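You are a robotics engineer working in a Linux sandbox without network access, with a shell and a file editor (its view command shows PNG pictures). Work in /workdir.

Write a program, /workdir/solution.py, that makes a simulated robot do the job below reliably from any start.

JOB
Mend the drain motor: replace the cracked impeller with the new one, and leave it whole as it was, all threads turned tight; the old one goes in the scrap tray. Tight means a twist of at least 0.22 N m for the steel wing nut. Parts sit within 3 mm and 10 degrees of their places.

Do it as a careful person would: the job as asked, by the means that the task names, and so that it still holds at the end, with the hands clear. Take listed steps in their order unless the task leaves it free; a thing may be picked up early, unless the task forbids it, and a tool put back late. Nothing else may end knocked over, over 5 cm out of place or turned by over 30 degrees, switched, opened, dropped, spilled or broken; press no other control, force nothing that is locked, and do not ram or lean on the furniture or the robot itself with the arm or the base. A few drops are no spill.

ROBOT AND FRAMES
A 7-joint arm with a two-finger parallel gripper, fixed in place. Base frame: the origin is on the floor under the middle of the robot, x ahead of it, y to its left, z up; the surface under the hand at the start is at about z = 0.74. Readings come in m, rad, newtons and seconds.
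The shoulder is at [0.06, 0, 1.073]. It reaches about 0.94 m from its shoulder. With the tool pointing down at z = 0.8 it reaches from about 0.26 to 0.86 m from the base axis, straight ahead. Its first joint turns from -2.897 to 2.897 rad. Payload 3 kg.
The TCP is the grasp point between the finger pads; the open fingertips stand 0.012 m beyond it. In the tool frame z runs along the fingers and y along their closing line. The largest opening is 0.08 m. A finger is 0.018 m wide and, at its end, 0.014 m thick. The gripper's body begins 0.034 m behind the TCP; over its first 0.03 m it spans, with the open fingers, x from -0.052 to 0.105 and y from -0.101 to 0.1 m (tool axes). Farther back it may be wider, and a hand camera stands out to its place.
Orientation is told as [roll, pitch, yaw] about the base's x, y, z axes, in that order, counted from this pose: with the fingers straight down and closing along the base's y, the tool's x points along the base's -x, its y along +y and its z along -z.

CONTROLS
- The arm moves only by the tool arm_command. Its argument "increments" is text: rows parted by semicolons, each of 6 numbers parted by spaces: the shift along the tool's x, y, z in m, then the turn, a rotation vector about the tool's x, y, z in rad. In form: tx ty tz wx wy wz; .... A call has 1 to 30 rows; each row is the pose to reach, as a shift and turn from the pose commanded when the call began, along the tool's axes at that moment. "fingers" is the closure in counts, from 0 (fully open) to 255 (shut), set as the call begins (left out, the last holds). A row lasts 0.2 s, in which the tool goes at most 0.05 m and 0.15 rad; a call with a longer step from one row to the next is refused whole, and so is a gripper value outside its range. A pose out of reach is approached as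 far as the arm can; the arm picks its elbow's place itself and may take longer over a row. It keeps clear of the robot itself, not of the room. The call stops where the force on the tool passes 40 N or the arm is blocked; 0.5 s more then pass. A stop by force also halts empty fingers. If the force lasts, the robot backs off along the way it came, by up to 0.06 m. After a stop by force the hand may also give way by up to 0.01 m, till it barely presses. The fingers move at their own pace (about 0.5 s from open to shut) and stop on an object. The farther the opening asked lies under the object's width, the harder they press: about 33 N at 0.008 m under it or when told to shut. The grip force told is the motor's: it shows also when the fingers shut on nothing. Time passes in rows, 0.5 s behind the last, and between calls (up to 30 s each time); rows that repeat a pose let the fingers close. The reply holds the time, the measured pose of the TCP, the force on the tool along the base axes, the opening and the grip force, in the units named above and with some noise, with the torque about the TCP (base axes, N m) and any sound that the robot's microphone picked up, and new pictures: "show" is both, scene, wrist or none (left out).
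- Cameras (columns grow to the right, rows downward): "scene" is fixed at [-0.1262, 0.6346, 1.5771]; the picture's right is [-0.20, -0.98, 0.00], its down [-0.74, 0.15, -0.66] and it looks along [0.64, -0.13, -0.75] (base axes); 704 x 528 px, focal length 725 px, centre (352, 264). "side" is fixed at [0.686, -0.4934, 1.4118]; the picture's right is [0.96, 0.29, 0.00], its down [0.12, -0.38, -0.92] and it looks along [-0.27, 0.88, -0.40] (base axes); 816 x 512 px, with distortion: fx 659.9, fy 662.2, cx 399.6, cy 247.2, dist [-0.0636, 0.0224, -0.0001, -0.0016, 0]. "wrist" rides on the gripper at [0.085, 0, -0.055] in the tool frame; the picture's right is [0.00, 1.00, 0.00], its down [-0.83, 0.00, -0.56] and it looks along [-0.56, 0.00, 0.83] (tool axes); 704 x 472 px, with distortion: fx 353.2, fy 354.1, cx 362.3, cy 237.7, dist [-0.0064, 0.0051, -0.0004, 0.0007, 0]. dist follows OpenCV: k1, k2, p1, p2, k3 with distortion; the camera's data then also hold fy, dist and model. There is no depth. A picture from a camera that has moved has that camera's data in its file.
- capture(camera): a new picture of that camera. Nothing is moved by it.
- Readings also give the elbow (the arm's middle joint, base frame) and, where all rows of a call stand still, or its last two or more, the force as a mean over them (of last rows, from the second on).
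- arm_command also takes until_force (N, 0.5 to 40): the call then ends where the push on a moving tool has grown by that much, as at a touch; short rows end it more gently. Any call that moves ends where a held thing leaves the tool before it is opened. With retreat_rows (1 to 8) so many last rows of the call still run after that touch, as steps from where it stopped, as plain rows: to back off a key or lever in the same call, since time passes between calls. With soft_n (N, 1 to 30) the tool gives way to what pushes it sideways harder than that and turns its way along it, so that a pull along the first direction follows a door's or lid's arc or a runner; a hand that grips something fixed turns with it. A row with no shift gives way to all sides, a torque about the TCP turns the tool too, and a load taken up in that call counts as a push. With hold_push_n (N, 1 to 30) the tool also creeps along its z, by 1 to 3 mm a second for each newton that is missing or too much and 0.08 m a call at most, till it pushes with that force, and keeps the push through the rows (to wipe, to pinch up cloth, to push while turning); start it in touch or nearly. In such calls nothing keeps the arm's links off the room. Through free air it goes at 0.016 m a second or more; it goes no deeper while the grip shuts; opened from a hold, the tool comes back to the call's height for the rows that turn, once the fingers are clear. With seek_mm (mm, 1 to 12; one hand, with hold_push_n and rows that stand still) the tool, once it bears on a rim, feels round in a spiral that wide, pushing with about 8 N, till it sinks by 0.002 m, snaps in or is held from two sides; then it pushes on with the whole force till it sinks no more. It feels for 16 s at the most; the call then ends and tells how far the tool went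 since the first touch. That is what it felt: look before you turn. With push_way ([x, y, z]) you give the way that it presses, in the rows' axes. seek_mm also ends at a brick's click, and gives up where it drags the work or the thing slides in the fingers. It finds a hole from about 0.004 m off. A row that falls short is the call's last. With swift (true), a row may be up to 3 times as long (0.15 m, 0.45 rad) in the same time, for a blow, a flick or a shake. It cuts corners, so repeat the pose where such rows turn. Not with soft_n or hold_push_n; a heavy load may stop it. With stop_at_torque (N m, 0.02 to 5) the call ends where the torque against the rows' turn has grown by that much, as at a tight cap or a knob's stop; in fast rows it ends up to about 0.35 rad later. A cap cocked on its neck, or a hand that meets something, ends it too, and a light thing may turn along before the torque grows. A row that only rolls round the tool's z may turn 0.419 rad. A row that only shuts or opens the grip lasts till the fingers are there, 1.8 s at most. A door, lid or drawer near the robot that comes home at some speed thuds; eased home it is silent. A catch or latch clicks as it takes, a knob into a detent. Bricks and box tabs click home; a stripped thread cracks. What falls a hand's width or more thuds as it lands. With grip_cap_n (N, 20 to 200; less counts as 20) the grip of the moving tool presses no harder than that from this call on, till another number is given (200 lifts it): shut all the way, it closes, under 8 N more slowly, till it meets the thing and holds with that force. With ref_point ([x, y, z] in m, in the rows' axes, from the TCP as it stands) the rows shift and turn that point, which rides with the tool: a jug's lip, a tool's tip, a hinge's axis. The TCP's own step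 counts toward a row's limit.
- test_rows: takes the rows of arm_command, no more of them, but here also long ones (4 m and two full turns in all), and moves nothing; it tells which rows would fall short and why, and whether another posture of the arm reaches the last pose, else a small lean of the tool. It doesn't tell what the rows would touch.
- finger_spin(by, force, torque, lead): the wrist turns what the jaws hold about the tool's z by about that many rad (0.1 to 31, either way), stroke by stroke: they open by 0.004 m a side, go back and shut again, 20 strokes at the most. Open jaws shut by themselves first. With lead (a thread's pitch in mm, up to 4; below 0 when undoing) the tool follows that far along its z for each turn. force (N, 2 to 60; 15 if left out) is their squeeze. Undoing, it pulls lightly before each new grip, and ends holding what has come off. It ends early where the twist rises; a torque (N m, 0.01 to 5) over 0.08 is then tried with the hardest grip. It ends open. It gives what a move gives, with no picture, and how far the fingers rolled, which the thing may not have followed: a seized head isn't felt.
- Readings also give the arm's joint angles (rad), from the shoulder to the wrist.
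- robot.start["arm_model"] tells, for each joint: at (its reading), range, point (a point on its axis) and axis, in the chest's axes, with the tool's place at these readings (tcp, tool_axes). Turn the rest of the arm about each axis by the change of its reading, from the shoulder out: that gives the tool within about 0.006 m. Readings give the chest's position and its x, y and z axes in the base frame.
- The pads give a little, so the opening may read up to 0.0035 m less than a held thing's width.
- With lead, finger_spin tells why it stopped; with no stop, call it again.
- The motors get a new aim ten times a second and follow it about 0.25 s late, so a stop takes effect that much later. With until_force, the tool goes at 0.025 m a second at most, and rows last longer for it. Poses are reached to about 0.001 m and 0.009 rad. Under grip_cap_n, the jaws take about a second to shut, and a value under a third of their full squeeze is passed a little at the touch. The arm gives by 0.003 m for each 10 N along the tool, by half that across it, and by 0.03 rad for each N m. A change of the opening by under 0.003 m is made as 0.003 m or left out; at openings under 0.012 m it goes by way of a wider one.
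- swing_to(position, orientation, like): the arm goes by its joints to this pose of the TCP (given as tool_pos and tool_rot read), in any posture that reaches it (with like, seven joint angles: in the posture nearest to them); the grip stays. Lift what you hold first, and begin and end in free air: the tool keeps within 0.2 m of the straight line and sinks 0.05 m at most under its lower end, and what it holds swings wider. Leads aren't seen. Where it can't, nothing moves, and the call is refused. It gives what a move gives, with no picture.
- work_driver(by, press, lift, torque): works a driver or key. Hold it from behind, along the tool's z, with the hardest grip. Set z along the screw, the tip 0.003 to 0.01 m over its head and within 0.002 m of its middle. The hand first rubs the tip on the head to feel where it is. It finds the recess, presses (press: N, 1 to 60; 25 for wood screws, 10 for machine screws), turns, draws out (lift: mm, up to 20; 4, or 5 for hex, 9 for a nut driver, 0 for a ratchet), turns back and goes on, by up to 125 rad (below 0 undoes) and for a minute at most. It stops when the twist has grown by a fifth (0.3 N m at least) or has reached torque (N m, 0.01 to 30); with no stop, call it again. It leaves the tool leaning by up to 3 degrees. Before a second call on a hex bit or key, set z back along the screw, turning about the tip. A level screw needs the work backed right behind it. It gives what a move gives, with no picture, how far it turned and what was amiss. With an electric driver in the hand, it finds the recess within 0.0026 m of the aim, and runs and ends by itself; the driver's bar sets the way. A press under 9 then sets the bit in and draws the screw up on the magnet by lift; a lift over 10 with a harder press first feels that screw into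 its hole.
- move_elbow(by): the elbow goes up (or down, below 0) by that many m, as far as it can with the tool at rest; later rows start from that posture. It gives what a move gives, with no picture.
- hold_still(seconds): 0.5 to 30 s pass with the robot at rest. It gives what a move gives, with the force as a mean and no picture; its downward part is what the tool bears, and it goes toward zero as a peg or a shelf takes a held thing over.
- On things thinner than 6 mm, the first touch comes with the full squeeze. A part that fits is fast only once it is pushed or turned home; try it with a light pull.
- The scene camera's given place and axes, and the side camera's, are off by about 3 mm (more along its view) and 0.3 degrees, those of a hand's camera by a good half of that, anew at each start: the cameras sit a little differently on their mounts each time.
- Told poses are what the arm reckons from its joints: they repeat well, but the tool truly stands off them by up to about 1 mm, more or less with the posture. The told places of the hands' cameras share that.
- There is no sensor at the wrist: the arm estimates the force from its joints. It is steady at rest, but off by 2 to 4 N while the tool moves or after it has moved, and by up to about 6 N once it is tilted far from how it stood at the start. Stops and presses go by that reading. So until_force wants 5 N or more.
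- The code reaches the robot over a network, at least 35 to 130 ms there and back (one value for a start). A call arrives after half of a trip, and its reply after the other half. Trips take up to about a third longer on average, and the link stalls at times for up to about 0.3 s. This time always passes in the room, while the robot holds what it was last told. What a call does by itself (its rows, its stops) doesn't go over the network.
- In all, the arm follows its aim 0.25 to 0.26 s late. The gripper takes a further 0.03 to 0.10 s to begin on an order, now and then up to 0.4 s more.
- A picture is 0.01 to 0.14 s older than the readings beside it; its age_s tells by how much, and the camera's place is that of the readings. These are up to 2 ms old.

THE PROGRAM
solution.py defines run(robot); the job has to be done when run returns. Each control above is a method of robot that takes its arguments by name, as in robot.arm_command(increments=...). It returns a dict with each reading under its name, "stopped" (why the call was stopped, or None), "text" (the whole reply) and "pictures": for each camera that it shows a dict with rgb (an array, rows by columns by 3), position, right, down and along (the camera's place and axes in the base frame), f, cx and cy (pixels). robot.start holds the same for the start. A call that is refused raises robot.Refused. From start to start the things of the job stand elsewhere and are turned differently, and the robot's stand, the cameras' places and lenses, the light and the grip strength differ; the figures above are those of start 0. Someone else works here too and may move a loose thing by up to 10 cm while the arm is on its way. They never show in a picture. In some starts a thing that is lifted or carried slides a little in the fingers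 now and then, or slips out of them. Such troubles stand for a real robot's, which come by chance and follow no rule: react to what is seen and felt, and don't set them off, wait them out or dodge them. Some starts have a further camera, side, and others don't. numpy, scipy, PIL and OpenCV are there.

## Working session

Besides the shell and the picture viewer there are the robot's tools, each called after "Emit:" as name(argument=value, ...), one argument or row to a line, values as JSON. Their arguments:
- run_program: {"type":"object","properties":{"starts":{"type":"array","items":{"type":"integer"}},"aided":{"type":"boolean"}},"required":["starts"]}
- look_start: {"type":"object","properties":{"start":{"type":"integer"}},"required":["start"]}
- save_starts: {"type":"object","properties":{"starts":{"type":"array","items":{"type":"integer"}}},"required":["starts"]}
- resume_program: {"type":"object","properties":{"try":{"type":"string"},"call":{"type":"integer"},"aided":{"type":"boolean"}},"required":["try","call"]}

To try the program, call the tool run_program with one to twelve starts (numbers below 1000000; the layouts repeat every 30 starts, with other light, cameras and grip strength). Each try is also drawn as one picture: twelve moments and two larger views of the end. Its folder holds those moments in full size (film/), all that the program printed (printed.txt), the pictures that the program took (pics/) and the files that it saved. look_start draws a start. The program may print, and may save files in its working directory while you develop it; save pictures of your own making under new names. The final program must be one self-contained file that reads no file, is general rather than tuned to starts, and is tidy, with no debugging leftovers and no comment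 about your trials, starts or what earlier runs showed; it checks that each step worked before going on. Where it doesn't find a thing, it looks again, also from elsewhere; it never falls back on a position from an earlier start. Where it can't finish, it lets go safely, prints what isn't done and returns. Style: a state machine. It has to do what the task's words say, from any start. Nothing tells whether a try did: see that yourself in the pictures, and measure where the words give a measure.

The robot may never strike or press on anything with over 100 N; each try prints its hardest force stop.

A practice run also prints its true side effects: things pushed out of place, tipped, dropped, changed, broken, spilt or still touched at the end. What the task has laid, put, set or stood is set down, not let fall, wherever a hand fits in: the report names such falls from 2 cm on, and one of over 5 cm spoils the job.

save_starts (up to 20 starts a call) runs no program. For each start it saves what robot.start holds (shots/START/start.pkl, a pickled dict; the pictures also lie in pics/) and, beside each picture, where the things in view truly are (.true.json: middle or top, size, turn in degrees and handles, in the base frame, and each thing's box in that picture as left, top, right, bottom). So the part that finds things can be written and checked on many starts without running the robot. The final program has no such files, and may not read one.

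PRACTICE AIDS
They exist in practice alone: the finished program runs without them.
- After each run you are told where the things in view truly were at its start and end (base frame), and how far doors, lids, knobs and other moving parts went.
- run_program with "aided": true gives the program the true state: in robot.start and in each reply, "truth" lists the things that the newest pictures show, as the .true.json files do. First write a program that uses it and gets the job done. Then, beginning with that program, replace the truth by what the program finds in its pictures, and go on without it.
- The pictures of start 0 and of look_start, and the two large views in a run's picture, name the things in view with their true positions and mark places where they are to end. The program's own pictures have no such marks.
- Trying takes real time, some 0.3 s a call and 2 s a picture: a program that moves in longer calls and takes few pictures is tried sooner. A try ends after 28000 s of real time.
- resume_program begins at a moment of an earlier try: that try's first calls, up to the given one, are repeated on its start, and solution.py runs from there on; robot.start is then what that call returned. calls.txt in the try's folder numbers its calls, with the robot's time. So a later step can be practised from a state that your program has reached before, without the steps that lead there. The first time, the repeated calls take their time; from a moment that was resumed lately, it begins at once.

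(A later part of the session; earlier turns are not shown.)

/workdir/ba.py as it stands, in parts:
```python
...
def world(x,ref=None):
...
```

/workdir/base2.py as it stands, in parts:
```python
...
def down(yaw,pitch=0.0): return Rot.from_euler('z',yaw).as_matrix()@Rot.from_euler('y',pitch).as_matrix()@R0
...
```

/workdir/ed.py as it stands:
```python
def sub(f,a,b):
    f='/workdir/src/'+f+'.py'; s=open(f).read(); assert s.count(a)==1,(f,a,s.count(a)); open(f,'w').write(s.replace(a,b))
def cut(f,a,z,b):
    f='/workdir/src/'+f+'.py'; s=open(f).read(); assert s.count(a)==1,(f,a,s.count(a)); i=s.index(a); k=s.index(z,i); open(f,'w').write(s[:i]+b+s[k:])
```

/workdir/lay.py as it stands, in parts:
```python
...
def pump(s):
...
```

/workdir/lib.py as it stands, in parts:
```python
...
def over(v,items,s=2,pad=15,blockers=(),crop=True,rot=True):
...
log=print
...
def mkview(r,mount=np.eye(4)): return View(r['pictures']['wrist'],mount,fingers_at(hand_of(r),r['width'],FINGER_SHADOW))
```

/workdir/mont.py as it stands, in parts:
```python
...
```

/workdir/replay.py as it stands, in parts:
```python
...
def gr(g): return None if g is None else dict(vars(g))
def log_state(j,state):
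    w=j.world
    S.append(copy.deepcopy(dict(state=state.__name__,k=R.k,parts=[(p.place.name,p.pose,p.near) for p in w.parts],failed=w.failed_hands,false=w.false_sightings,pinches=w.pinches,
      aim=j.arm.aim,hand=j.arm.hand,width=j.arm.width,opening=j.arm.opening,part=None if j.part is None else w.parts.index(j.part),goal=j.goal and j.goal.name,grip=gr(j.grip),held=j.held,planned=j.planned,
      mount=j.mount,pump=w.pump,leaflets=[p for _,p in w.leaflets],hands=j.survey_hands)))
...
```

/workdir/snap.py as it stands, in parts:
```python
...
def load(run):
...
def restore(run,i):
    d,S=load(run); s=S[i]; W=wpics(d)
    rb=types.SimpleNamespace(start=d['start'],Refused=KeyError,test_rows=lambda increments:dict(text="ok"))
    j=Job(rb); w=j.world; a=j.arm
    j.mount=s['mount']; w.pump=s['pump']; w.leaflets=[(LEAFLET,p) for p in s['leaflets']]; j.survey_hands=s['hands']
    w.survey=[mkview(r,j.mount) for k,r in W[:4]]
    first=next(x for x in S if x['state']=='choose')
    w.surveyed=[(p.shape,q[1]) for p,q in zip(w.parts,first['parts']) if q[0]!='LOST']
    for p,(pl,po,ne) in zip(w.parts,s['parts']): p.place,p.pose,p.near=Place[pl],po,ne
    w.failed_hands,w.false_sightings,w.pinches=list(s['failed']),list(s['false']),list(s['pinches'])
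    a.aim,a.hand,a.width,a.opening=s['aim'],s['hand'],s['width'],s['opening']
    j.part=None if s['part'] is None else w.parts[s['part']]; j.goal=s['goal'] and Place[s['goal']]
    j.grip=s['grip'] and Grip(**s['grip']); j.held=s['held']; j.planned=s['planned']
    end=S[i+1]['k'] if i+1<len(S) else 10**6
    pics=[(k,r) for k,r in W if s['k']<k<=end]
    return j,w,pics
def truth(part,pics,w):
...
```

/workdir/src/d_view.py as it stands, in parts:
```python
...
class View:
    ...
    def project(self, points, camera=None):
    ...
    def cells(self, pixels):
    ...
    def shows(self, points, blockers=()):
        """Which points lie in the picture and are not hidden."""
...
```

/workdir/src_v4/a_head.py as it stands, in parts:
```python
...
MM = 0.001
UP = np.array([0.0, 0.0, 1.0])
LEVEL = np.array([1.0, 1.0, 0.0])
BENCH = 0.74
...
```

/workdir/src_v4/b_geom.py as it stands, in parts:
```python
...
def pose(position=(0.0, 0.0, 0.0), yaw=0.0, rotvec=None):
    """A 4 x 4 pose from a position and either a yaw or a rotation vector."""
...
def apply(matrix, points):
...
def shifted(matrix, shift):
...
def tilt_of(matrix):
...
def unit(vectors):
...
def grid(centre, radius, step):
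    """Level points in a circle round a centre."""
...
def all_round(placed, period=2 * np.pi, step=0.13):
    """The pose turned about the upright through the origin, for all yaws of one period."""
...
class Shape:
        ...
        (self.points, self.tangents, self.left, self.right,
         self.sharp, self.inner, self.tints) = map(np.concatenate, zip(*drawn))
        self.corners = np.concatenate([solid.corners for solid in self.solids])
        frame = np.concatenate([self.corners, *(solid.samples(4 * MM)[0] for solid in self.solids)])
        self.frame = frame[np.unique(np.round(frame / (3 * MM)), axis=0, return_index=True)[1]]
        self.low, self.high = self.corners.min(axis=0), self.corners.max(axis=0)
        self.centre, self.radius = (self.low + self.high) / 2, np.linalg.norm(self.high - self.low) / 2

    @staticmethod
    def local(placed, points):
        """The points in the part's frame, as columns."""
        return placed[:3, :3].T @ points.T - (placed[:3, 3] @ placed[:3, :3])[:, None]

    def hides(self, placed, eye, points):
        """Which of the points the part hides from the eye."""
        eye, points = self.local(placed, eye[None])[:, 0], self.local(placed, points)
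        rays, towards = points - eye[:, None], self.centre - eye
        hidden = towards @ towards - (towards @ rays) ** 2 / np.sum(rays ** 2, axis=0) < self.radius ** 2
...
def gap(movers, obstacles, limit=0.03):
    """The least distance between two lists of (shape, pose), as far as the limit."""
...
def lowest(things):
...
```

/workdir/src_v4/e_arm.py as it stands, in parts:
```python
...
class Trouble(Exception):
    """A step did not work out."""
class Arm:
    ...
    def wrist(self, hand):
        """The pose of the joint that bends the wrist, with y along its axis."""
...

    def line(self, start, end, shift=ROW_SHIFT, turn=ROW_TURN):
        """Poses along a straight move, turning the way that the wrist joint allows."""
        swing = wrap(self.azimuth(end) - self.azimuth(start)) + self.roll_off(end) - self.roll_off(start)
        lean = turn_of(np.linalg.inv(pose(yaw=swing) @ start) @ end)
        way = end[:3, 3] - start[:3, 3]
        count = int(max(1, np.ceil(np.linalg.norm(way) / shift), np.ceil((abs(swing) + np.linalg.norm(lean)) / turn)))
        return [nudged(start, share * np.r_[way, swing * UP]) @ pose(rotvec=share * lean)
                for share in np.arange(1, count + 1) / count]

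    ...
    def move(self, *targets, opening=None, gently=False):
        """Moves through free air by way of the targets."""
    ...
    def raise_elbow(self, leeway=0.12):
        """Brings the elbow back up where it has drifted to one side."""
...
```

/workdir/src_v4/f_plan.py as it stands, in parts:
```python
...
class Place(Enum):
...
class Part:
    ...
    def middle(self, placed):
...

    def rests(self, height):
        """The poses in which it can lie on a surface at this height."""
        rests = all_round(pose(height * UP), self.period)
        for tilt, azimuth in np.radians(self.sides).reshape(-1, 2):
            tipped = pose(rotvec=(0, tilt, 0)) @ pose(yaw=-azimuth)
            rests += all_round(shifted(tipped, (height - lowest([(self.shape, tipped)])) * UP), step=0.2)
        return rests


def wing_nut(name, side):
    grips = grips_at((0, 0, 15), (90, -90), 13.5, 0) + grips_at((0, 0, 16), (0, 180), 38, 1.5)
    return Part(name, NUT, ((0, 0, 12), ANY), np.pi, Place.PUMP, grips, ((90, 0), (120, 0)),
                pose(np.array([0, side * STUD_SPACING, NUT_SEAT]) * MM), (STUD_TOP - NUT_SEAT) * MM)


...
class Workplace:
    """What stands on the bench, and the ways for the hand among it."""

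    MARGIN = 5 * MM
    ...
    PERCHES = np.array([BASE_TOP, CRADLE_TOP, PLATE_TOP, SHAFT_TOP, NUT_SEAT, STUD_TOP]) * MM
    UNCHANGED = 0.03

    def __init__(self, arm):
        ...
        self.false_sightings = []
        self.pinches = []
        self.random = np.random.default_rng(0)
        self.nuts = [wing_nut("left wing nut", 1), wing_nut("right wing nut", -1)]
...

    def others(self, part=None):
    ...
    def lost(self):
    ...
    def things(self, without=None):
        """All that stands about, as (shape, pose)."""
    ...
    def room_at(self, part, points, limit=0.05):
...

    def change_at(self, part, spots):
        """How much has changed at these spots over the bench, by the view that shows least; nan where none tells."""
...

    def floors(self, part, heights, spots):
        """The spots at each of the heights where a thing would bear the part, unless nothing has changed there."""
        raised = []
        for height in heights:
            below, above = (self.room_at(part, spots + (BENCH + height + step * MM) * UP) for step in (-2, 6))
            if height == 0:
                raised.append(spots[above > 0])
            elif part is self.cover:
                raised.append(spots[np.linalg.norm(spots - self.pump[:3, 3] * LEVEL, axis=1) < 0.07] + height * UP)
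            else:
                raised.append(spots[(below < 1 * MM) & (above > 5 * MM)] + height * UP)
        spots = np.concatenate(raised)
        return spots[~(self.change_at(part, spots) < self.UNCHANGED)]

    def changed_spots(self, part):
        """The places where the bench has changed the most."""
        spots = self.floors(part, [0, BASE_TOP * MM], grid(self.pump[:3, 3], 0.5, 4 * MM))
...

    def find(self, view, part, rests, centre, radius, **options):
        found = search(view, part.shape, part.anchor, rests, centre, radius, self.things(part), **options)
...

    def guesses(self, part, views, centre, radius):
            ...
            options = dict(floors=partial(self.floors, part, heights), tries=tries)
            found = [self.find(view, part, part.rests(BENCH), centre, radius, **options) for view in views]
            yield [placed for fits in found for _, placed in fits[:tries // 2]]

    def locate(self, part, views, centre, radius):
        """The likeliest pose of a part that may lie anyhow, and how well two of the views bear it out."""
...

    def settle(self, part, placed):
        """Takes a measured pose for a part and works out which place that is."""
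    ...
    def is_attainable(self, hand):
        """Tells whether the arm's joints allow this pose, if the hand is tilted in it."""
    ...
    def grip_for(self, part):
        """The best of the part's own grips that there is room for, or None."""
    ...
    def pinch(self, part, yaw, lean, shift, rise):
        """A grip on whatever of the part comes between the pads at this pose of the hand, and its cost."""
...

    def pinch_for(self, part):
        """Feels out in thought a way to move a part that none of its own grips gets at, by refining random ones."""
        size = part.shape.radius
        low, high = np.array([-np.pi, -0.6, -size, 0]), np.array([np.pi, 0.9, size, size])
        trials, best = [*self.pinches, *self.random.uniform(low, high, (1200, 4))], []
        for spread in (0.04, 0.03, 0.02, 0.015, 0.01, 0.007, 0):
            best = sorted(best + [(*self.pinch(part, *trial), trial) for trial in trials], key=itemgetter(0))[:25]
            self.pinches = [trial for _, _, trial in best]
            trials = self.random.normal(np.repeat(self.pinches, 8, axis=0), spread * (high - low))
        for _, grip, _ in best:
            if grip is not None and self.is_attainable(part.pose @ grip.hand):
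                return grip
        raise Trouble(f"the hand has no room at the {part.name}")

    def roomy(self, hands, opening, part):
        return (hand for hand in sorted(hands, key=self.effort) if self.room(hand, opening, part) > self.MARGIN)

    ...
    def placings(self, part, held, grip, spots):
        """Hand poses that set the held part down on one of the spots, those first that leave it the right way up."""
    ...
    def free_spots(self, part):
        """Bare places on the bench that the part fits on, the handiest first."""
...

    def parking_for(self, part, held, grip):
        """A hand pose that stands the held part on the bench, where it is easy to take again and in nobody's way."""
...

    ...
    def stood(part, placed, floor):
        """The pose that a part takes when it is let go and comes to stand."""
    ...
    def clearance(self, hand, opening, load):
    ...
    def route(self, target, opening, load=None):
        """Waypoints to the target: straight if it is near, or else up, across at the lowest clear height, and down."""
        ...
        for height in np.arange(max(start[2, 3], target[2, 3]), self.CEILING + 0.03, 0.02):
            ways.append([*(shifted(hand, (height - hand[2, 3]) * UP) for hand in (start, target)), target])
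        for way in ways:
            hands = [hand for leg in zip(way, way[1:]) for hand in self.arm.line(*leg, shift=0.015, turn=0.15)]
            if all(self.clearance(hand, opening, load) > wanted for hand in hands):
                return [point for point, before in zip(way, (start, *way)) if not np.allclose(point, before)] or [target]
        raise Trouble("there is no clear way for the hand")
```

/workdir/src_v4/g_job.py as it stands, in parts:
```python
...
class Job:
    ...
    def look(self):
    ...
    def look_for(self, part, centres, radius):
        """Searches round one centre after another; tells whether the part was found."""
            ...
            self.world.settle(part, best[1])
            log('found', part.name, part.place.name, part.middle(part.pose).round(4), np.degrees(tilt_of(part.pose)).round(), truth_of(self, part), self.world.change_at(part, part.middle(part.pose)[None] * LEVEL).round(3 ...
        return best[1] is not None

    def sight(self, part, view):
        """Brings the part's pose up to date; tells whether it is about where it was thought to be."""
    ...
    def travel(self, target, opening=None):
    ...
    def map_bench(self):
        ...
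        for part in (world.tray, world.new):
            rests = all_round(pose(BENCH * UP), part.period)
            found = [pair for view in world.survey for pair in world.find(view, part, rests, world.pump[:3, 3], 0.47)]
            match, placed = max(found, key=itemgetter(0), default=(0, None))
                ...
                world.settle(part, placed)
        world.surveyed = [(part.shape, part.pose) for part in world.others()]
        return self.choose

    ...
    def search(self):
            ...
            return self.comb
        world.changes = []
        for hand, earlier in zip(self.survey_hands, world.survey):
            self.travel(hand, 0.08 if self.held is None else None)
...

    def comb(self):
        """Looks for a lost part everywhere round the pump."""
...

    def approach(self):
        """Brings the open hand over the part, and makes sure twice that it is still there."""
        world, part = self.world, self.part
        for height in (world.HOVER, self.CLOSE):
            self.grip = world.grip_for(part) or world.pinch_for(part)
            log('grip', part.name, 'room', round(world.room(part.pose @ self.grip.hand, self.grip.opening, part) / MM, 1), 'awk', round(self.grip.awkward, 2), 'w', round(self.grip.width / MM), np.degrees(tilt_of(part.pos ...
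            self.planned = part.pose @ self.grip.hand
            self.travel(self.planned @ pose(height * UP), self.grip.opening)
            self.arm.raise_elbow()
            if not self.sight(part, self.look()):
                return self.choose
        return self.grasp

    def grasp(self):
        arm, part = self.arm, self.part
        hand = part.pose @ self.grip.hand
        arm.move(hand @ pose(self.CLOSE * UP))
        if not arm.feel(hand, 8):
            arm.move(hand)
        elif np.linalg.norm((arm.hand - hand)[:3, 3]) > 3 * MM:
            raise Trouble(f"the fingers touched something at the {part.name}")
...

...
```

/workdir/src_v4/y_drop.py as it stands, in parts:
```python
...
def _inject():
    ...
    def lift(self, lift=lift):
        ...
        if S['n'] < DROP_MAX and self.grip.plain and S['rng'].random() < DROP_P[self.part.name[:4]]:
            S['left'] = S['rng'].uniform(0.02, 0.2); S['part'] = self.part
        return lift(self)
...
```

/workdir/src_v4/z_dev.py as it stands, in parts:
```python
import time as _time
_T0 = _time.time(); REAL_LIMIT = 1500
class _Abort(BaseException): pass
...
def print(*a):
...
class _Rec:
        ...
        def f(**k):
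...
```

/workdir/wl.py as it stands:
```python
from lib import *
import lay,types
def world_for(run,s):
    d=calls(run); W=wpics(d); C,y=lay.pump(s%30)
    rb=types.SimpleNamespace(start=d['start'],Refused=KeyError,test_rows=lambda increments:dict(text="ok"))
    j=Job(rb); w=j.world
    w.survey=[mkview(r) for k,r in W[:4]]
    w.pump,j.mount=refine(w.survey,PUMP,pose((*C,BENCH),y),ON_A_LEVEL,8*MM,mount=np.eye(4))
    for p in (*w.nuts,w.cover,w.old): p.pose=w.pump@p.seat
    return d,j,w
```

View /workdir/o.png

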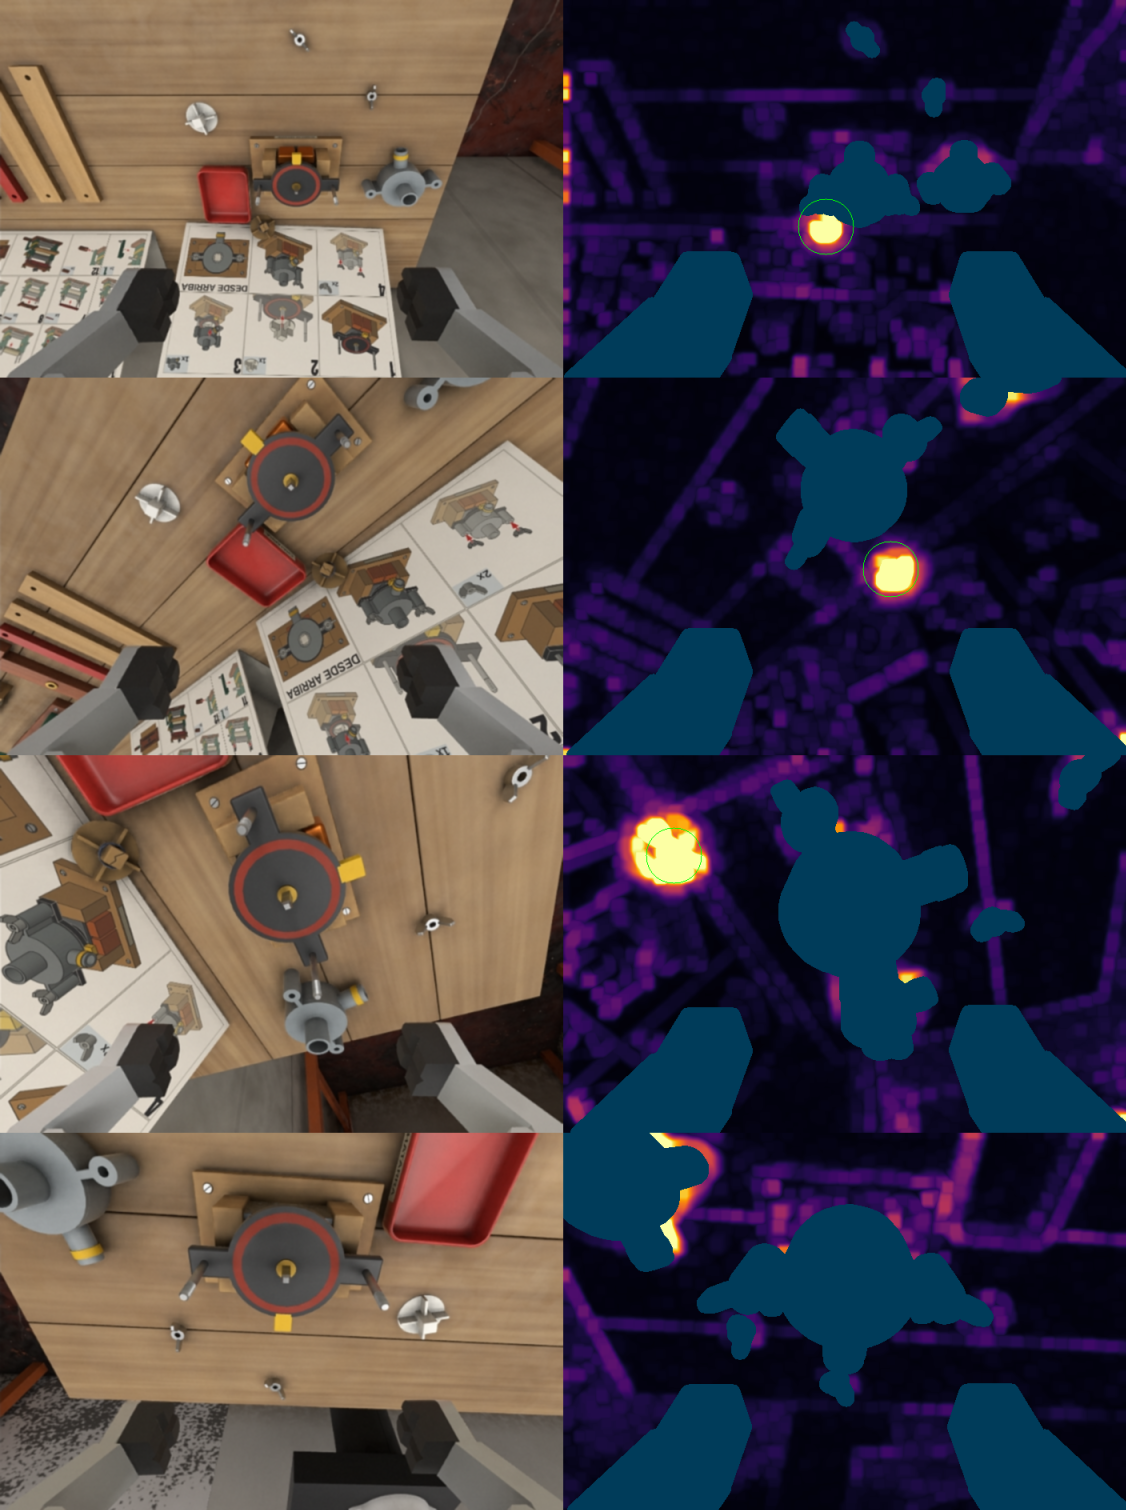

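```bash
cd /workdir; cat /tmp/bash_jobs.1000/ac9d1281a4bf/rc; cat > e11.py <<'EOF'
from ed import *
cut('f_plan','    def change_at(self, part, spots):','    def floors(','''    def compare(self, views):
        """Works out how the first views of the bench differ when they are taken again."""
        def is_among(thing, things):
            return any(shape is thing[0] and np.allclose(placed, thing[1], atol=2 * MM) for shape, placed in things)

        before, now = self.surveyed, self.things()
        moved = [thing for thing in before + now if not (is_among(thing, before) and is_among(thing, now))]
        self.changes = [(view, view.changes(earlier, self.pump[:3, 3], moved)) for earlier, view in zip(self.survey, views)]

    def change_at(self, points):
        """How much each of these views has changed at the points; nan where it does not tell."""
        changes = [np.where(view.shows(points, self.things()), change[view.cells(view.project(points))], np.nan)
                   for view, change in self.changes]
        return np.array(changes or [np.full(len(points), np.nan)])

''')
sub('f_plan','''        return spots[~(self.change_at(part, spots) < self.UNCHANGED)]
''','''        return spots[~np.any(self.change_at(spots + (BENCH + 6 * MM) * UP) < self.UNCHANGED, axis=0)]
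''')
cut('f_plan','    def changed_spots(self, part):','    def find(','''    def changed_spots(self):
        """The points on or near the things at which the views agree that something has changed, the clearest first."""
        points = np.concatenate([grid(self.pump[:3, 3], 0.5, 5 * MM) + (BENCH + height) * UP for height in (0.007, 0.02, 0.04)])
        room = self.room_at(None, points)
        points = points[(room > 0) & (np.minimum(room, points[:, 2] - BENCH) < 0.015)]
        changes = self.change_at(points)
        clearness = np.nan_to_num(np.fmin.reduce(np.minimum(changes, 0.25)) * np.sqrt(np.sum(changes > 0, axis=0) / 4))
        while clearness.max() > self.UNCHANGED:
            near = np.linalg.norm(points - points[clearness.argmax()], axis=1) < 0.05
            log('spot', apply(np.linalg.inv(self.pump), points[clearness.argmax()]).round(3), clearness.max().round(3))
            yield np.average(points[near], axis=0, weights=clearness[near] ** 4)
            clearness[near] = 0

''')
sub('f_plan','UNCHANGED = 0.03','UNCHANGED = 0.06')
sub('g_job','''        world.surveyed = [(part.shape, part.pose) for part in world.others()]
''','''        world.surveyed = world.things()
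''')
EOF
python3 e11.py; sed -i "s/w.surveyed=\[(p.shape/w.surveyed=[(STAND,w.pump),*w.leaflets]+[(p.shape/" snap.py
cat > t30.py <<'EOF'
from snap import *
import lib
L=[]; lib.log=lambda *a:L.append(a)
for run in sys.argv[1:]:
    d,S=load(run); last=None
    for i,s in enumerate(S):
        if s['state']=='search' and i+1<len(S) and S[i+1]['k']-s['k']>8:
            j,w,pics=restore(run,i); p=w.lost(); T=truth(p,pics,w)
            if T and last is not None and np.allclose(T[0],last): continue
            last=T[0] if T else None
            t=time.time(); w.compare([mkview(r,j.mount) for k,r in pics[:4]]); L.clear()
            sp=list(islice(w.changed_spots(),5))
            print(run,i,p.name,T,'chg',w.change_at(T[0][None]).ravel() if T else '', w.change_at((T[0]*LEVEL+(BENCH+0.006)*UP)[None]).ravel() if T else '', '%.1fs'%(time.time()-t))
            print('      ',' '.join('%.2f(%s)'%(l[2],'%.0f'%(1e3*np.linalg.norm(x-T[0])) if T else x) for l,x in zip(L,sp)))
EOF
OMP_NUM_THREADS=1 python3 t30.py 020_start25 020_start26 020_start27
```

```text
020_start25 10 left wing nut [array([0.625, 0.313, 0.878]), 0] chg [nan nan nan nan] [nan nan nan nan] 0.4s
       
020_start25 35 right wing nut [array([0.579, 0.199, 0.764]), 0] chg [0.331 0.66  0.807   nan] [nan nan nan nan] 0.3s
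       0.22(2) 0.06(261)
020_start25 89 right wing nut [array([0.469, 0.219, 0.747]), 90] chg [0.396   nan   nan 0.484] [0.396   nan   nan 0.484] 0.3s
       0.25(3) 0.08(209)
020_start25 98 right wing nut [array([0.432, 0.253, 0.747]), 90] chg [0.438   nan 0.454 0.495] [0.438   nan 0.452 0.495] 0.3s
       0.22(1) 0.08(228)
020_start25 114 cover [array([0.647, 0.447, 0.775]), 0] chg [0.23    nan   nan 0.319] [0.257   nan   nan 0.064] 0.3s
       0.25(51) 0.22(45) 0.22(46) 0.19(65) 0.18(81)
020_start25 123 cracked impeller [array([0.763, 0.19 , 0.767]), 43] chg [0.469 0.366 0.519   nan] [0.266 0.317 0.379   nan] 0.3s
       0.22(18) 0.22(30) 0.16(268) 0.12(226) 0.11(217)
020_start26 20 right wing nut [array([0.534, 0.24 , 0.747]), 90] chg [0.399 0.439   nan   nan] [0.399 0.439   nan   nan] 0.3s
       0.22(2)
020_start26 49 cover [array([0.483, 0.237, 0.766]), 136] chg [0.178 0.075   nan 0.166] [0.136 0.231   nan 0.273] 0.3s
       0.22(54) 0.22(30) 0.22(44) 0.22(66) 0.12(125)
020_start26 106 cover [array([0.614, 0.552, 0.766]), 136] chg [0.184   nan 0.319 0.225] [0.222   nan 0.21  0.022] 0.3s
       0.22(437) 0.22(421) 0.22(41) 0.22(46) 0.22(459)
020_start26 115 cover [array([0.725, 0.499, 0.775]), 0] chg [0.201 0.126 0.202   nan] [0.265 0.17  0.263   nan] 0.3s
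       0.24(44) 0.22(406) 0.22(418) 0.22(356) 0.22(56)
020_start26 124 cracked impeller [array([0.541, 0.239, 0.756]), 122] chg [0.155 0.332   nan   nan] [0.175 0.21    nan   nan] 0.3s
       0.22(119) 0.22(140) 0.22(164) 0.22(31) 0.20(108)
020_start26 142 new impeller [array([0.695, 0.197, 0.754]), 0] chg [nan nan nan nan] [nan nan nan nan] 0.3s
       0.18(21) 0.13(303) 0.10(243) 0.10(308) 0.08(250)cat: /tmp/bash_jobs.1000/ac9d1281a4bf/rc: No such file or directory
Traceback (most recent call last):
  File "/workdir/t30.py", line 5, in <module>
    d,S=load(run); last=None
        ~~~~^^^^^
  File "/workdir/snap.py", line 5, in load
    if run not in _D: _D.clear(); _D[run]=calls(run),pickle.load(open('/workdir/snap_%s.pkl'%run,'rb'))
                                                                 ~~~~^^^^^^^^^^^^^^^^^^^^^^^^^^^^^^^^^
FileNotFoundError: [Errno 2] No such file or directory: '/workdir/snap_020_start27.pkl'
```

```bash
cd /workdir; ps aux | grep replay | head -3; cat r27.txt | tail -3; grep -v ' pic ' runs/020_start27/log.txt | grep -E ' s  search|INJECT|found|Trouble' | cut -c1-170 | tail -40
```

```text
agent     6099  0.0  0.0   4320  2684 ?        S    07:00   0:00 grep replay
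      INJECT drop right wing nut [-0.054 -0.006  0.161]
Trouble: the hand did not arrive (injected).
 302.0 s  search right wing nut #168 cpu 30
      found right wing nut ASTRAY [0.1476 0.6055 0.7473] 91.0 ('truth', [0.149, 0.605, 0.747], 90) [0.328]
      INJECT drop cracked impeller [-0.011 -0.052  0.152]
Trouble: the hand did not arrive (injected).
 491.9 s  search cracked impeller #260 cpu 57
      found cracked impeller ASTRAY [0.1074 0.7095 0.7575] 121.0 ('truth', [0.277, 0.458, 0.754], 180) [0.018]
 668.1 s  search cracked impeller #302 cpu 154
      found cracked impeller ASTRAY [0.2309 0.6754 0.8238] 130.0 ('truth', [0.277, 0.458, 0.754], 180) [nan]
 822.4 s  search cracked impeller #342 cpu 231
      found cracked impeller ASTRAY [0.2313 0.6771 0.8257] 130.0 ('truth', [0.277, 0.458, 0.754], 180) [nan]
 982.2 s  search cracked impeller #386 cpu 311
      found cracked impeller ASTRAY [0.231  0.677  0.8254] 130.0 ('truth', [0.277, 0.458, 0.754], 180) [nan]
1144.7 s  search cracked impeller #430 cpu 392
      found cracked impeller ASTRAY [0.098  0.8299 0.7579] 124.0 ('truth', [0.277, 0.458, 0.754], 180) [0.044]
```

```bash
cd /workdir; cat > t31.py <<'EOF'
from snap import *
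run='020_start25'; d,S=load(run)
for i in range(36,90): 
    s=S[i]
    if s['state'] in('grasp','lift'): print(i,s['state'],s['grip'] and (s['grip']['width'],))
j,w,pics=restore(run,83); p=w.nuts[1]
print(S[83]['state'],p.place,np.linalg.inv(w.pump)@p.pose, w.pinches[:3], [round(w.pinch(p,*t)[0],2) for t in w.pinches[:3]])
for seed in range(6):
    w.pinches=[]; w.failed_hands=[]; w.random=np.random.default_rng(seed); t=time.time()
    try: g=w.pinch_for(p); ok=True
    except Trouble: ok=False
    print(ok,w.pinches[0],round(w.pinch(p,*w.pinches[0])[0],2),'%.1fs'%(time.time()-t))
EOF
OMP_NUM_THREADS=1 python3 t31.py
```

```text
83 grasp (np.float64(0.037893582238255445),)
84 lift (np.float64(0.037893582238255445),)
grasp Place.ASTRAY [[ 0.345 -0.938 -0.012 -0.046]
 [ 0.938  0.345 -0.009 -0.056]
 [ 0.013 -0.008  1.     0.014]
 [ 0.     0.     0.     1.   ]] [array([ 1.011, -0.268, -0.01 ,  0.005]), array([ 0.955, -0.243, -0.011,  0.006]), array([ 0.954, -0.248, -0.011,  0.005])] [np.float64(14.96), np.float64(1.14), np.float64(1.15)]
True [ 1.071 -0.264 -0.012  0.002] 1.47 2.8s
False [ 0.849 -0.136 -0.002  0.007] 4.56 2.5s
False [ 0.958 -0.148 -0.005  0.006] 4.57 2.5s
True [ 0.977 -0.249 -0.01   0.004] 1.26 3.2s
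False [ 0.857 -0.123 -0.002  0.008] 4.57 2.4s
False [ 0.802 -0.128 -0.004  0.008] 4.56 2.4s
```

```bash
cd /workdir; cat > e12.py <<'EOF'
from ed import *
# reach-aware route
sub('e_arm','''    def line(self, start, end''','''    def raised(self, hand, height):
        """The hand pose brought to this height, and drawn in as far as the arm's reach asks."""
        hand = shifted(hand, (height - hand[2, 3]) * UP)
        way = self.wrist(hand)[:3, 3] - self.shoulder
        excess = np.linalg.norm(way[:2]) - np.sqrt(self.REACH[1] ** 2 - way[2] ** 2)
        return shifted(hand, -max(0, excess) * unit(way * LEVEL))

    def line(self, start, end''')
sub('f_plan','''ways.append([*(shifted(hand, (height - hand[2, 3]) * UP) for hand in (start, target)), target])''',
'''ways.append([start, self.arm.raised(start, height), self.arm.raised(target, height), target])''')
sub('f_plan','''        for way in ways:
            hands = [hand for leg in zip(way, way[1:]) for hand in self.arm.line(*leg, shift=0.015, turn=0.15)]
            if all(self.clearance(hand, opening, load) > wanted for hand in hands):
                return [point for point, before in zip(way, (start, *way)) if not np.allclose(point, before)] or [target]
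''','''        for way in ways:
            legs = [leg for leg in zip(way, way[1:]) if not np.allclose(*leg)]
            if all(self.clearance(hand, opening, load) > wanted for leg in legs for hand in self.arm.line(*leg, 0.015, 0.15)):
                return [end for _, end in legs] or [target]
''')
# pinch restarts
cut('f_plan','    def pinch_for(self, part):','    def roomy(','''    def pinch_for(self, part):
        """A way to move a part that none of its own grips gets at, found by refining random pinches."""
        size = part.shape.radius
        low, high = np.array([-np.pi, -0.6, -size, 0]), np.array([np.pi, 0.9, size, size])
        for _ in range(8):
            samples, best = self.random.uniform(low, high, (1200, 4)), []
            for spread in (0.04, 0.03, 0.02, 0.015, 0.01, 0.007, 0):
                best = sorted(best + [(*self.pinch(part, *sample), sample) for sample in samples], key=itemgetter(0))[:25]
                samples = self.random.normal(np.repeat([sample for *_, sample in best], 8, axis=0), spread * (high - low))
            for _, grip, _ in best:
                if grip is not None and self.is_attainable(part.pose @ grip.hand):
                    return grip
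        raise Trouble(f"the hand has no room at the {part.name}")

''')
sub('f_plan','''        self.pinches = []
''','')
cut('f_plan','    def parking_for(self','    @staticmethod\n    def stood','''    def is_handy(self, part, placed, room):
        """Tells whether the part can well be taken again at this pose."""
        if tilt_of(placed) > 0.15:
            return self.grip_for(replace(part, pose=placed, place=Place.ASTRAY)) is not None
        return any(self.room(placed @ grip.hand, grip.opening, part) > room for grip in part.grips if grip.awkward < 0.2)

    def parking_for(self, part, held, grip):
        """A hand pose that sets the held part on the bench, where it is easy to take again and in nobody's way."""
        spots, claims = list(islice(self.free_spots(part), 60)), self.claims(part)
        for wanted in (3 * self.MARGIN, self.MARGIN):
            for hand in islice(self.placings(part, held, grip, spots), 400):
                placed = self.stood(part, hand @ held, BENCH) if grip.rights else hand @ held
                clear = gap([(part.shape, placed)], claims) > wanted - self.MARGIN
                if clear and self.is_handy(part, placed, wanted) and self.is_attainable(hand):
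                    return hand
        raise Trouble(f"there is no free place for the {part.name}")

''')
# floors: no pruning for the cover; leaning poses
cut('f_plan','    def floors(self','    def changed_spots(','''    def floors(self, part, heights, spots):
        """The spots at each of the heights where a thing would bear the part, unless nothing has changed there."""
        raised = []
        for height in heights:
            below, above = (self.room_at(part, spots + (BENCH + height + step * MM) * UP) for step in (-2, 6))
            if height == 0:
                raised.append(spots[above > 0])
            elif part is self.cover:
                raised.append(spots[np.linalg.norm(spots - self.pump[:3, 3] * LEVEL, axis=1) < 0.07] + height * UP)
            else:
                raised.append(spots[(below < 1 * MM) & (above > 5 * MM)] + height * UP)
        spots = np.concatenate(raised)
        unchanged = np.any(self.change_at(spots + (BENCH + 6 * MM) * UP) < self.UNCHANGED, axis=0)
        return spots if part is self.cover else spots[~unchanged]

''')
sub('f_plan','''        while clearness.max() > self.UNCHANGED:
            near = np.linalg.norm(points - points[clearness.argmax()], axis=1) < 0.05''','''        while clearness.max() > self.CHANGED:
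            near = np.linalg.norm(points - points[clearness.argmax()], axis=1) < 0.08''')
sub('f_plan','UNCHANGED = 0.06','UNCHANGED, CHANGED = 0.06, 0.1')
cut('f_plan','    def rests(self, height):','def wing_nut','''    def rests(self, sides):
        """The poses in which it stands on the bench, or lies on it with one of these sides down."""
        rests = all_round(pose(BENCH * UP), self.period)
        for tilt, azimuth in np.radians(sides).reshape(-1, 2):
            tipped = pose(rotvec=(0, tilt, 0)) @ pose(yaw=-azimuth)
            rests += all_round(shifted(tipped, (BENCH - lowest([(self.shape, tipped)])) * UP), step=0.2)
        return rests

    def leanings(self):
        """All the ways in which it could lean on something, as tilt and azimuth in degrees."""
        return [(tilt, azimuth) for tilt in range(20, 180, 20)
                for azimuth in np.arange(0, np.degrees(self.period), 22.5 / np.sin(np.radians(tilt)))]


''')
sub('f_plan','''part.rests(BENCH), centre, radius, **options) for view in views]
            yield [placed for fits in found for _, placed in fits[:tries // 2]]
''','''part.rests(part.sides), centre, radius, **options) for view in views]
            yield [placed for fits in found for _, placed in fits[:tries // 2]]
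        if part.grips and np.sum(self.change_at(centre[None]) > self.CHANGED) > 1:
            rests = part.rests(part.leanings())
            yield [placed for view in views for _, placed in self.find(view, part, rests, centre, part.shape.radius)]
''')
sub('g_job','''self.world.change_at(part, part.middle(part.pose)[None] * LEVEL).round(3))''','''self.world.change_at(part.middle(part.pose)[None]).round(2).ravel())''')
cut('g_job','''        world.changes = []
        for hand, earlier''','    def comb(','''        views = []
        for hand in self.survey_hands:
            self.travel(hand, 0.08 if self.held is None else None)
            views.append(self.look())
        world.compare(views)
        spots = sorted(islice(world.changed_spots(), 4), key=lambda spot: np.linalg.norm((spot - part.near) * LEVEL))
        for spot in (part.near, part.pose[:3, 3], world.pump[:3, 3]):
            if all(np.linalg.norm((spot - other) * LEVEL) > 0.05 for other in spots):
                spots.append(spot)
        return self.choose if self.look_for(part, spots, 0.1) else self.comb

''')
cut('g_job','    def approach(self):','    def grasp(self):','''    def approach(self):
        """Brings the open hand over the part, and makes sure twice that it is still there."""
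        arm, world, part = self.arm, self.world, self.part
        self.grip = grip = world.grip_for(part) or world.pinch_for(part)
        log('grip', part.name, 'room', round(world.room(part.pose @ self.grip.hand, self.grip.opening, part) / MM, 1), 'awk', round(self.grip.awkward, 2), 'w', round(self.grip.width / MM), np.degrees(tilt_of(part.pose @ self.grip.hand)).round())

        def is_ready():
            return self.sight(part, self.look()) and world.room(part.pose @ grip.hand, grip.opening, part) > 0

        self.planned = part.pose @ grip.hand
        self.travel(self.planned @ pose(world.HOVER * UP), grip.opening)
        arm.raise_elbow()
        if is_ready():
            arm.move(part.pose @ grip.hand @ pose(self.CLOSE * UP))
            if is_ready():
                return self.grasp
            arm.move(arm.aim @ pose((world.HOVER - self.CLOSE) * UP))
        return self.choose

''')
EOF
python3 e12.py; sed -i 's/w.failed_hands,w.false_sightings,w.pinches=list(s\[.failed.\]),list(s\[.false.\]),list(s\[.pinches.\])/w.failed_hands,w.false_sightings=list(s["failed"]),list(s["false"])/' snap.py; sed -i "s/pinches=w.pinches,//" replay.py
cat > t32.py <<'EOF'
from snap import *
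import lib
run,i=sys.argv[1],int(sys.argv[2])
j,w,pics=restore(run,i); p=w.lost(); T=truth(p,pics,w); print(T)
V=[mkview(r,j.mount) for k,r in pics]; w.compare(V[:4])
sp=sorted(islice(w.changed_spots(),4),key=lambda x:np.linalg.norm((x-p.near)*LEVEL)); print([np.round(np.linalg.norm(x-T[0])*1e3) for x in sp])
c=min(sp,key=lambda x:np.linalg.norm(x-T[0]))
G=[V[k:k+3] for k in range(4,len(V),3)]
g=min(G,key=lambda g:np.linalg.norm((np.mean([v.eye for v in g],0)-c)[:2])); print('offset of views',np.linalg.norm((np.mean([v.eye for v in g],0)-c)[:2]))
t=time.time(); m,P=w.locate(p,g,c,0.1); print(m,p.middle(P),np.degrees(tilt_of(P)),'%.1fs'%(time.time()-t))
cv2.imwrite('o.png',np.hstack([cv2.resize(over(v,[(p.shape,P)],s=4,pad=25),(450,450)) for v in g if v.shows(p.middle(P)[None])[0]]))
w.settle(p,P); print(p.place); t=time.time(); gr=w.grip_for(p); print(gr and (gr.width,gr.awkward),'%.1fs'%(time.time()-t))
if gr is None: gr=w.pinch_for(p); print('pinch',gr.width,'%.1fs'%(time.time()-t))
EOF
OMP_NUM_THREADS=1 python3 t32.py 020_start25 123; cat /tmp/bash_jobs.1000/ac9d1281a4bf/rc
```

```text
[array([0.763, 0.19 , 0.767]), 43]
spot [ 0.15  -0.095  0.007] 0.217
spot [-0.015  0.165  0.007] 0.164
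spot [0.065 0.15  0.007] 0.125
[np.float64(17.0), np.float64(226.0), np.float64(263.0)]
offset of views 0.12275900775027801
  cand 0.07 [0.63  0.255 0.844] 9.0 True
  cand 0.07 [0.63  0.256 0.844] 8.0 True
  cand 0.36 [0.76  0.172 0.757] 140.0 True
  cand 0.35 [0.747 0.175 0.765] 92.0 True
  cand 0.28 [0.672 0.187 0.762] 86.0 False
  cand 0.52 [0.772 0.194 0.753] 127.0 True
  cand 0.51 [0.772 0.194 0.753] 127.0 True
  cand 0.71 [0.779 0.184 0.747] 140.0 False
  cand 0.72 [0.779 0.184 0.747] 140.0 False
  cand 0.71 [0.779 0.184 0.747] 139.0 False
  cand 0.72 [0.779 0.184 0.747] 140.0 False
  cand 0.34 [0.666 0.199 0.778] 87.0 True
  cand 0.32 [0.652 0.192 0.764] 120.0 True
  cand 0.3 [0.668 0.189 0.765] 147.0 True
  cand 0.33 [0.655 0.193 0.767] 113.0 True
  cand 0.29 [0.669 0.184 0.78 ] 84.0 True
  cand 0.33 [0.655 0.191 0.771] 119.0 True
  cand 0.35 [0.669 0.192 0.759] 126.0 True
  cand 0.28 [0.67  0.19  0.758] 152.0 True
  cand 0.28 [0.668 0.186 0.764] 150.0 True
  cand 0.28 [0.669 0.184 0.781] 84.0 True
  cand 0.28 [0.669 0.18  0.765] 121.0 True
  cand 0.28 [0.667 0.185 0.781] 87.0 True
  cand 0.31 [0.664 0.193 0.768] 124.0 True
  cand 0.35 [0.663 0.196 0.774] 125.0 True
  cand 0.32 [0.665 0.189 0.776] 88.0 True
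  cand 0.25 [0.663 0.189 0.783] 94.0 True
  cand 0.29 [0.668 0.191 0.769] 140.0 True
  cand 0.35 [0.657 0.191 0.774] 116.0 True
  cand 0.36 [0.77  0.185 0.757] 128.0 True
  cand 0.35 [0.769 0.209 0.759] 124.0 True
  cand 0.33 [0.765 0.166 0.764] 123.0 True
  cand 0.37 [0.75  0.161 0.764] 102.0 True
  cand 0.34 [0.773 0.207 0.757] 128.0 True
  cand 0.38 [0.767 0.186 0.754] 126.0 False
  cand 0.48 [0.77  0.193 0.758] 125.0 True
  cand 0.52 [0.772 0.194 0.754] 127.0 True
  cand 0.72 [0.779 0.184 0.747] 139.0 False
  cand 0.7 [0.779 0.184 0.747] 139.0 False
  cand 0.65 [0.777 0.187 0.749] 145.0 False
  cand 0.73 [0.779 0.184 0.747] 139.0 False
  cand 0.72 [0.779 0.184 0.747] 140.0 False
  cand 0.72 [0.779 0.184 0.747] 139.0 False
  cand 0.72 [0.779 0.184 0.747] 139.0 False
  cand 0.5 [0.772 0.187 0.762] 126.0 True
  cand 0.66 [0.778 0.186 0.748] 142.0 False
  cand 0.68 [0.779 0.184 0.747] 139.0 False
0.516925680044108 [0.772 0.194 0.754] 126.52255403969161 35.8s
Place.ASTRAY
None 0.1s
pinch 0.0377621830744266 4.2s
0
```

View /workdir/o.png

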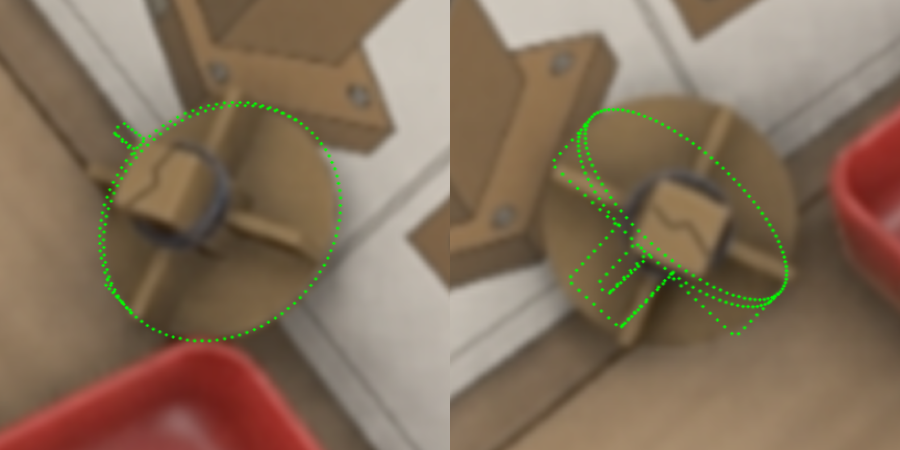

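```bash
cd /workdir; cat > e13.py <<'EOF'
from ed import *
cut('f_plan','    def rests(self, sides):','def wing_nut','''    def rests(self, sides):
        """The poses in which it touches the bench, tipped by one of these tilts and azimuths."""
        rests = []
        for tilt, azimuth in np.radians(sides):
            tipped = pose(rotvec=(0, tilt, 0)) @ pose(yaw=-azimuth)
            placed = shifted(tipped, (BENCH - lowest([(self.shape, tipped)])) * UP)
            rests += all_round(placed, step=0.2) if tilt else all_round(placed, self.period)
        return rests


''')
sub('f_plan','''part.rests(part.sides), centre''','''part.rests([(0, 0), *part.sides]), centre''')
cut('f_plan','''            rests = part.rests(part.leanings())''','    def locate(','''            for tilt in range(20, 180, 20):
                azimuths = np.arange(0, np.degrees(part.period), 22.5 / np.sin(np.radians(tilt)))
                rests = part.rests([(tilt, azimuth) for azimuth in azimuths])
                yield [placed for view in views for _, placed in self.find(view, part, rests, centre, part.shape.radius)[:2]]

''')
sub('g_job','''            rests = all_round(pose(BENCH * UP), part.period)
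''','''            rests = part.rests([(0, 0)])
''')
EOF
python3 e13.py; OMP_NUM_THREADS=1 python3 t32.py 020_start25 123 | tail -22
```

```text
  cand 0.33 [0.655 0.191 0.771] 119.0 True
  cand 0.35 [0.669 0.192 0.759] 126.0 True
  cand 0.28 [0.67  0.19  0.758] 152.0 True
  cand 0.28 [0.668 0.186 0.764] 150.0 True
  cand 0.28 [0.669 0.184 0.781] 84.0 True
  cand 0.28 [0.669 0.18  0.765] 121.0 True
  cand 0.28 [0.667 0.185 0.781] 87.0 True
  cand 0.31 [0.664 0.193 0.768] 124.0 True
  cand 0.35 [0.663 0.196 0.774] 125.0 True
  cand 0.32 [0.665 0.189 0.776] 88.0 True
  cand 0.25 [0.663 0.189 0.783] 94.0 True
  cand 0.29 [0.668 0.191 0.769] 140.0 True
  cand 0.35 [0.657 0.191 0.774] 116.0 True
  cand 0.27 [0.759 0.212 0.766] 13.0 True
  cand 0.26 [0.753 0.176 0.761] 17.0 True
  cand 0.7 [0.763 0.189 0.766] 41.0 True
  cand 0.4 [0.782 0.194 0.76 ] 39.0 False
  cand 0.48 [0.771 0.189 0.761] 28.0 True
  cand 0.48 [0.771 0.189 0.761] 27.0 True
0.6983139073931581 [0.763 0.189 0.766] 41.48661618997263 12.0s
Place.ASTRAY
(0.02, np.float64(1.327266462599715)) 0.6s
```

View /workdir/o.png

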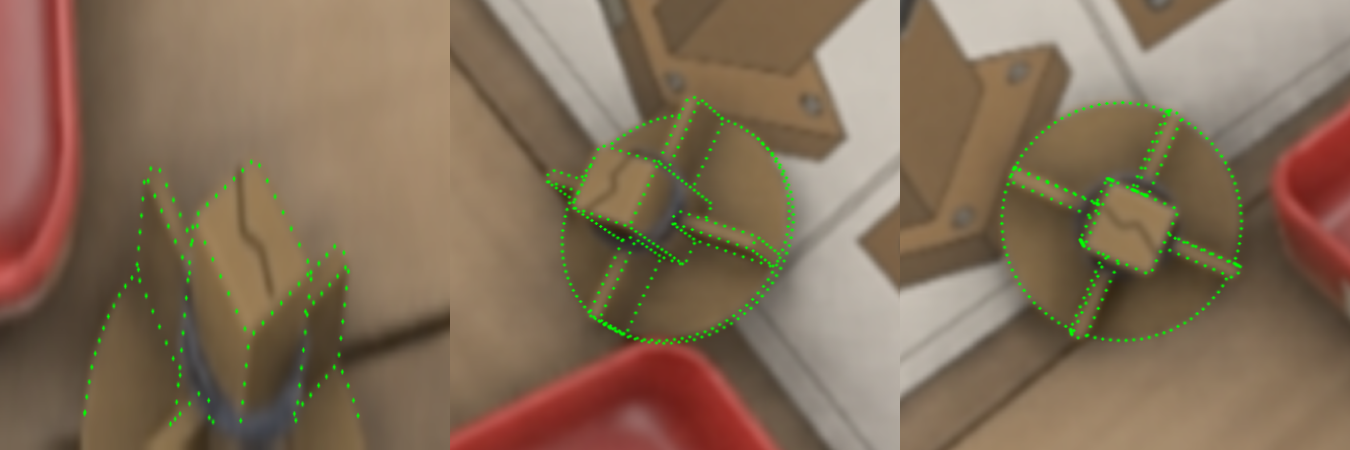

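```bash
cd /workdir; export OMP_NUM_THREADS=1; (python3 t30.py 020_start27 | cut -c1-200; python3 t32.py 020_start26 142 | grep -v cand) > a.txt 2>&1 & cat > t33.py <<'EOF'
from snap import *
run='020_start26'; d,S=load(run)
for i,s in enumerate(S):
    if s['state']=='park' and s['grip'] and not s['grip']['rights']:
        j,w,pics=restore(run,i); t=time.time()
        try:
            h=w.parking_for(j.part,j.held,j.grip); P=h@j.held
            g=w.grip_for(replace(j.part,pose=P,place=Place.ASTRAY))
            print(i,h[:3,3],np.degrees(tilt_of(h)).round(),np.degrees(tilt_of(P)).round(),g.width,g.awkward,'%.1fs'%(time.time()-t))
        except Trouble as e: print(i,e,'%.1fs'%(time.time()-t))
i=next(i for i,s in enumerate(S) if s['state']=='search' and s['k']==410)
j,w,pics=restore(run,i); print([x[:3,3] for x in w.route(j.survey_hands[0],0.08)],j.arm.aim[:3,3])
EOF
python3 t33.py; wait; cat a.txt
```

```text
26 [0.428 0.292 0.754] 0.0 90.0 0.038 4.331978905488854 0.6s
85 [0.448 0.14  0.796] 40.0 135.0 0.027 5.510523473750385 17.5s
112 [0.582 0.536 0.799] 0.0 135.0 0.027 5.269180255216055 2.2s
[array([0.617, 0.462, 1.151]), array([0.466, 0.304, 1.151])] [0.641 0.474 0.868]
020_start27 20 right wing nut [array([0.149, 0.605, 0.747]), 90] chg [0.365   nan 0.464 0.45 ] [0.376   nan 0.464 0.45 ] 0.4s
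       0.22(2)
020_start27 55 cracked impeller [array([0.277, 0.458, 0.754]), 180] chg [0.316 0.411   nan 0.272] [0.306 0.175   nan 0.512] 0.3s
       0.22(16) 0.15(293) 0.12(321)
[array([0.695, 0.197, 0.754]), 0]
spot [ 0.051 -0.095  0.007] 0.177
spot [0.169 0.186 0.02 ] 0.128
spot [0.074 0.13  0.007] 0.101
[np.float64(21.0), np.float64(257.0), np.float64(299.0)]
offset of views 0.01748487915487474
0.7907251867678713 [0.695 0.196 0.754] 0.14048075822659406 14.0s
Place.BENCH
(0.0148, 0) 0.3s
```

```bash
cd /workdir; sed -i "1s/.*/DRILL = True; DROP_SEED, DROP_P, DROP_MAX = 3, {'left': 0.5, 'righ': 0.5, 'cove': 0.3, 'crac': 0.4, 'new ': 0.4}, 3/; s/uniform(0.02, 0.2)/uniform(0.02, 0.27)/" src/y_drop.py; sed -i 's/REAL_LIMIT = 1500/REAL_LIMIT = 3000/' src/z_dev.py; bash mk.sh drop; rm -rf src_v5; cp -r src src_v5
```

```text
(no output)
```

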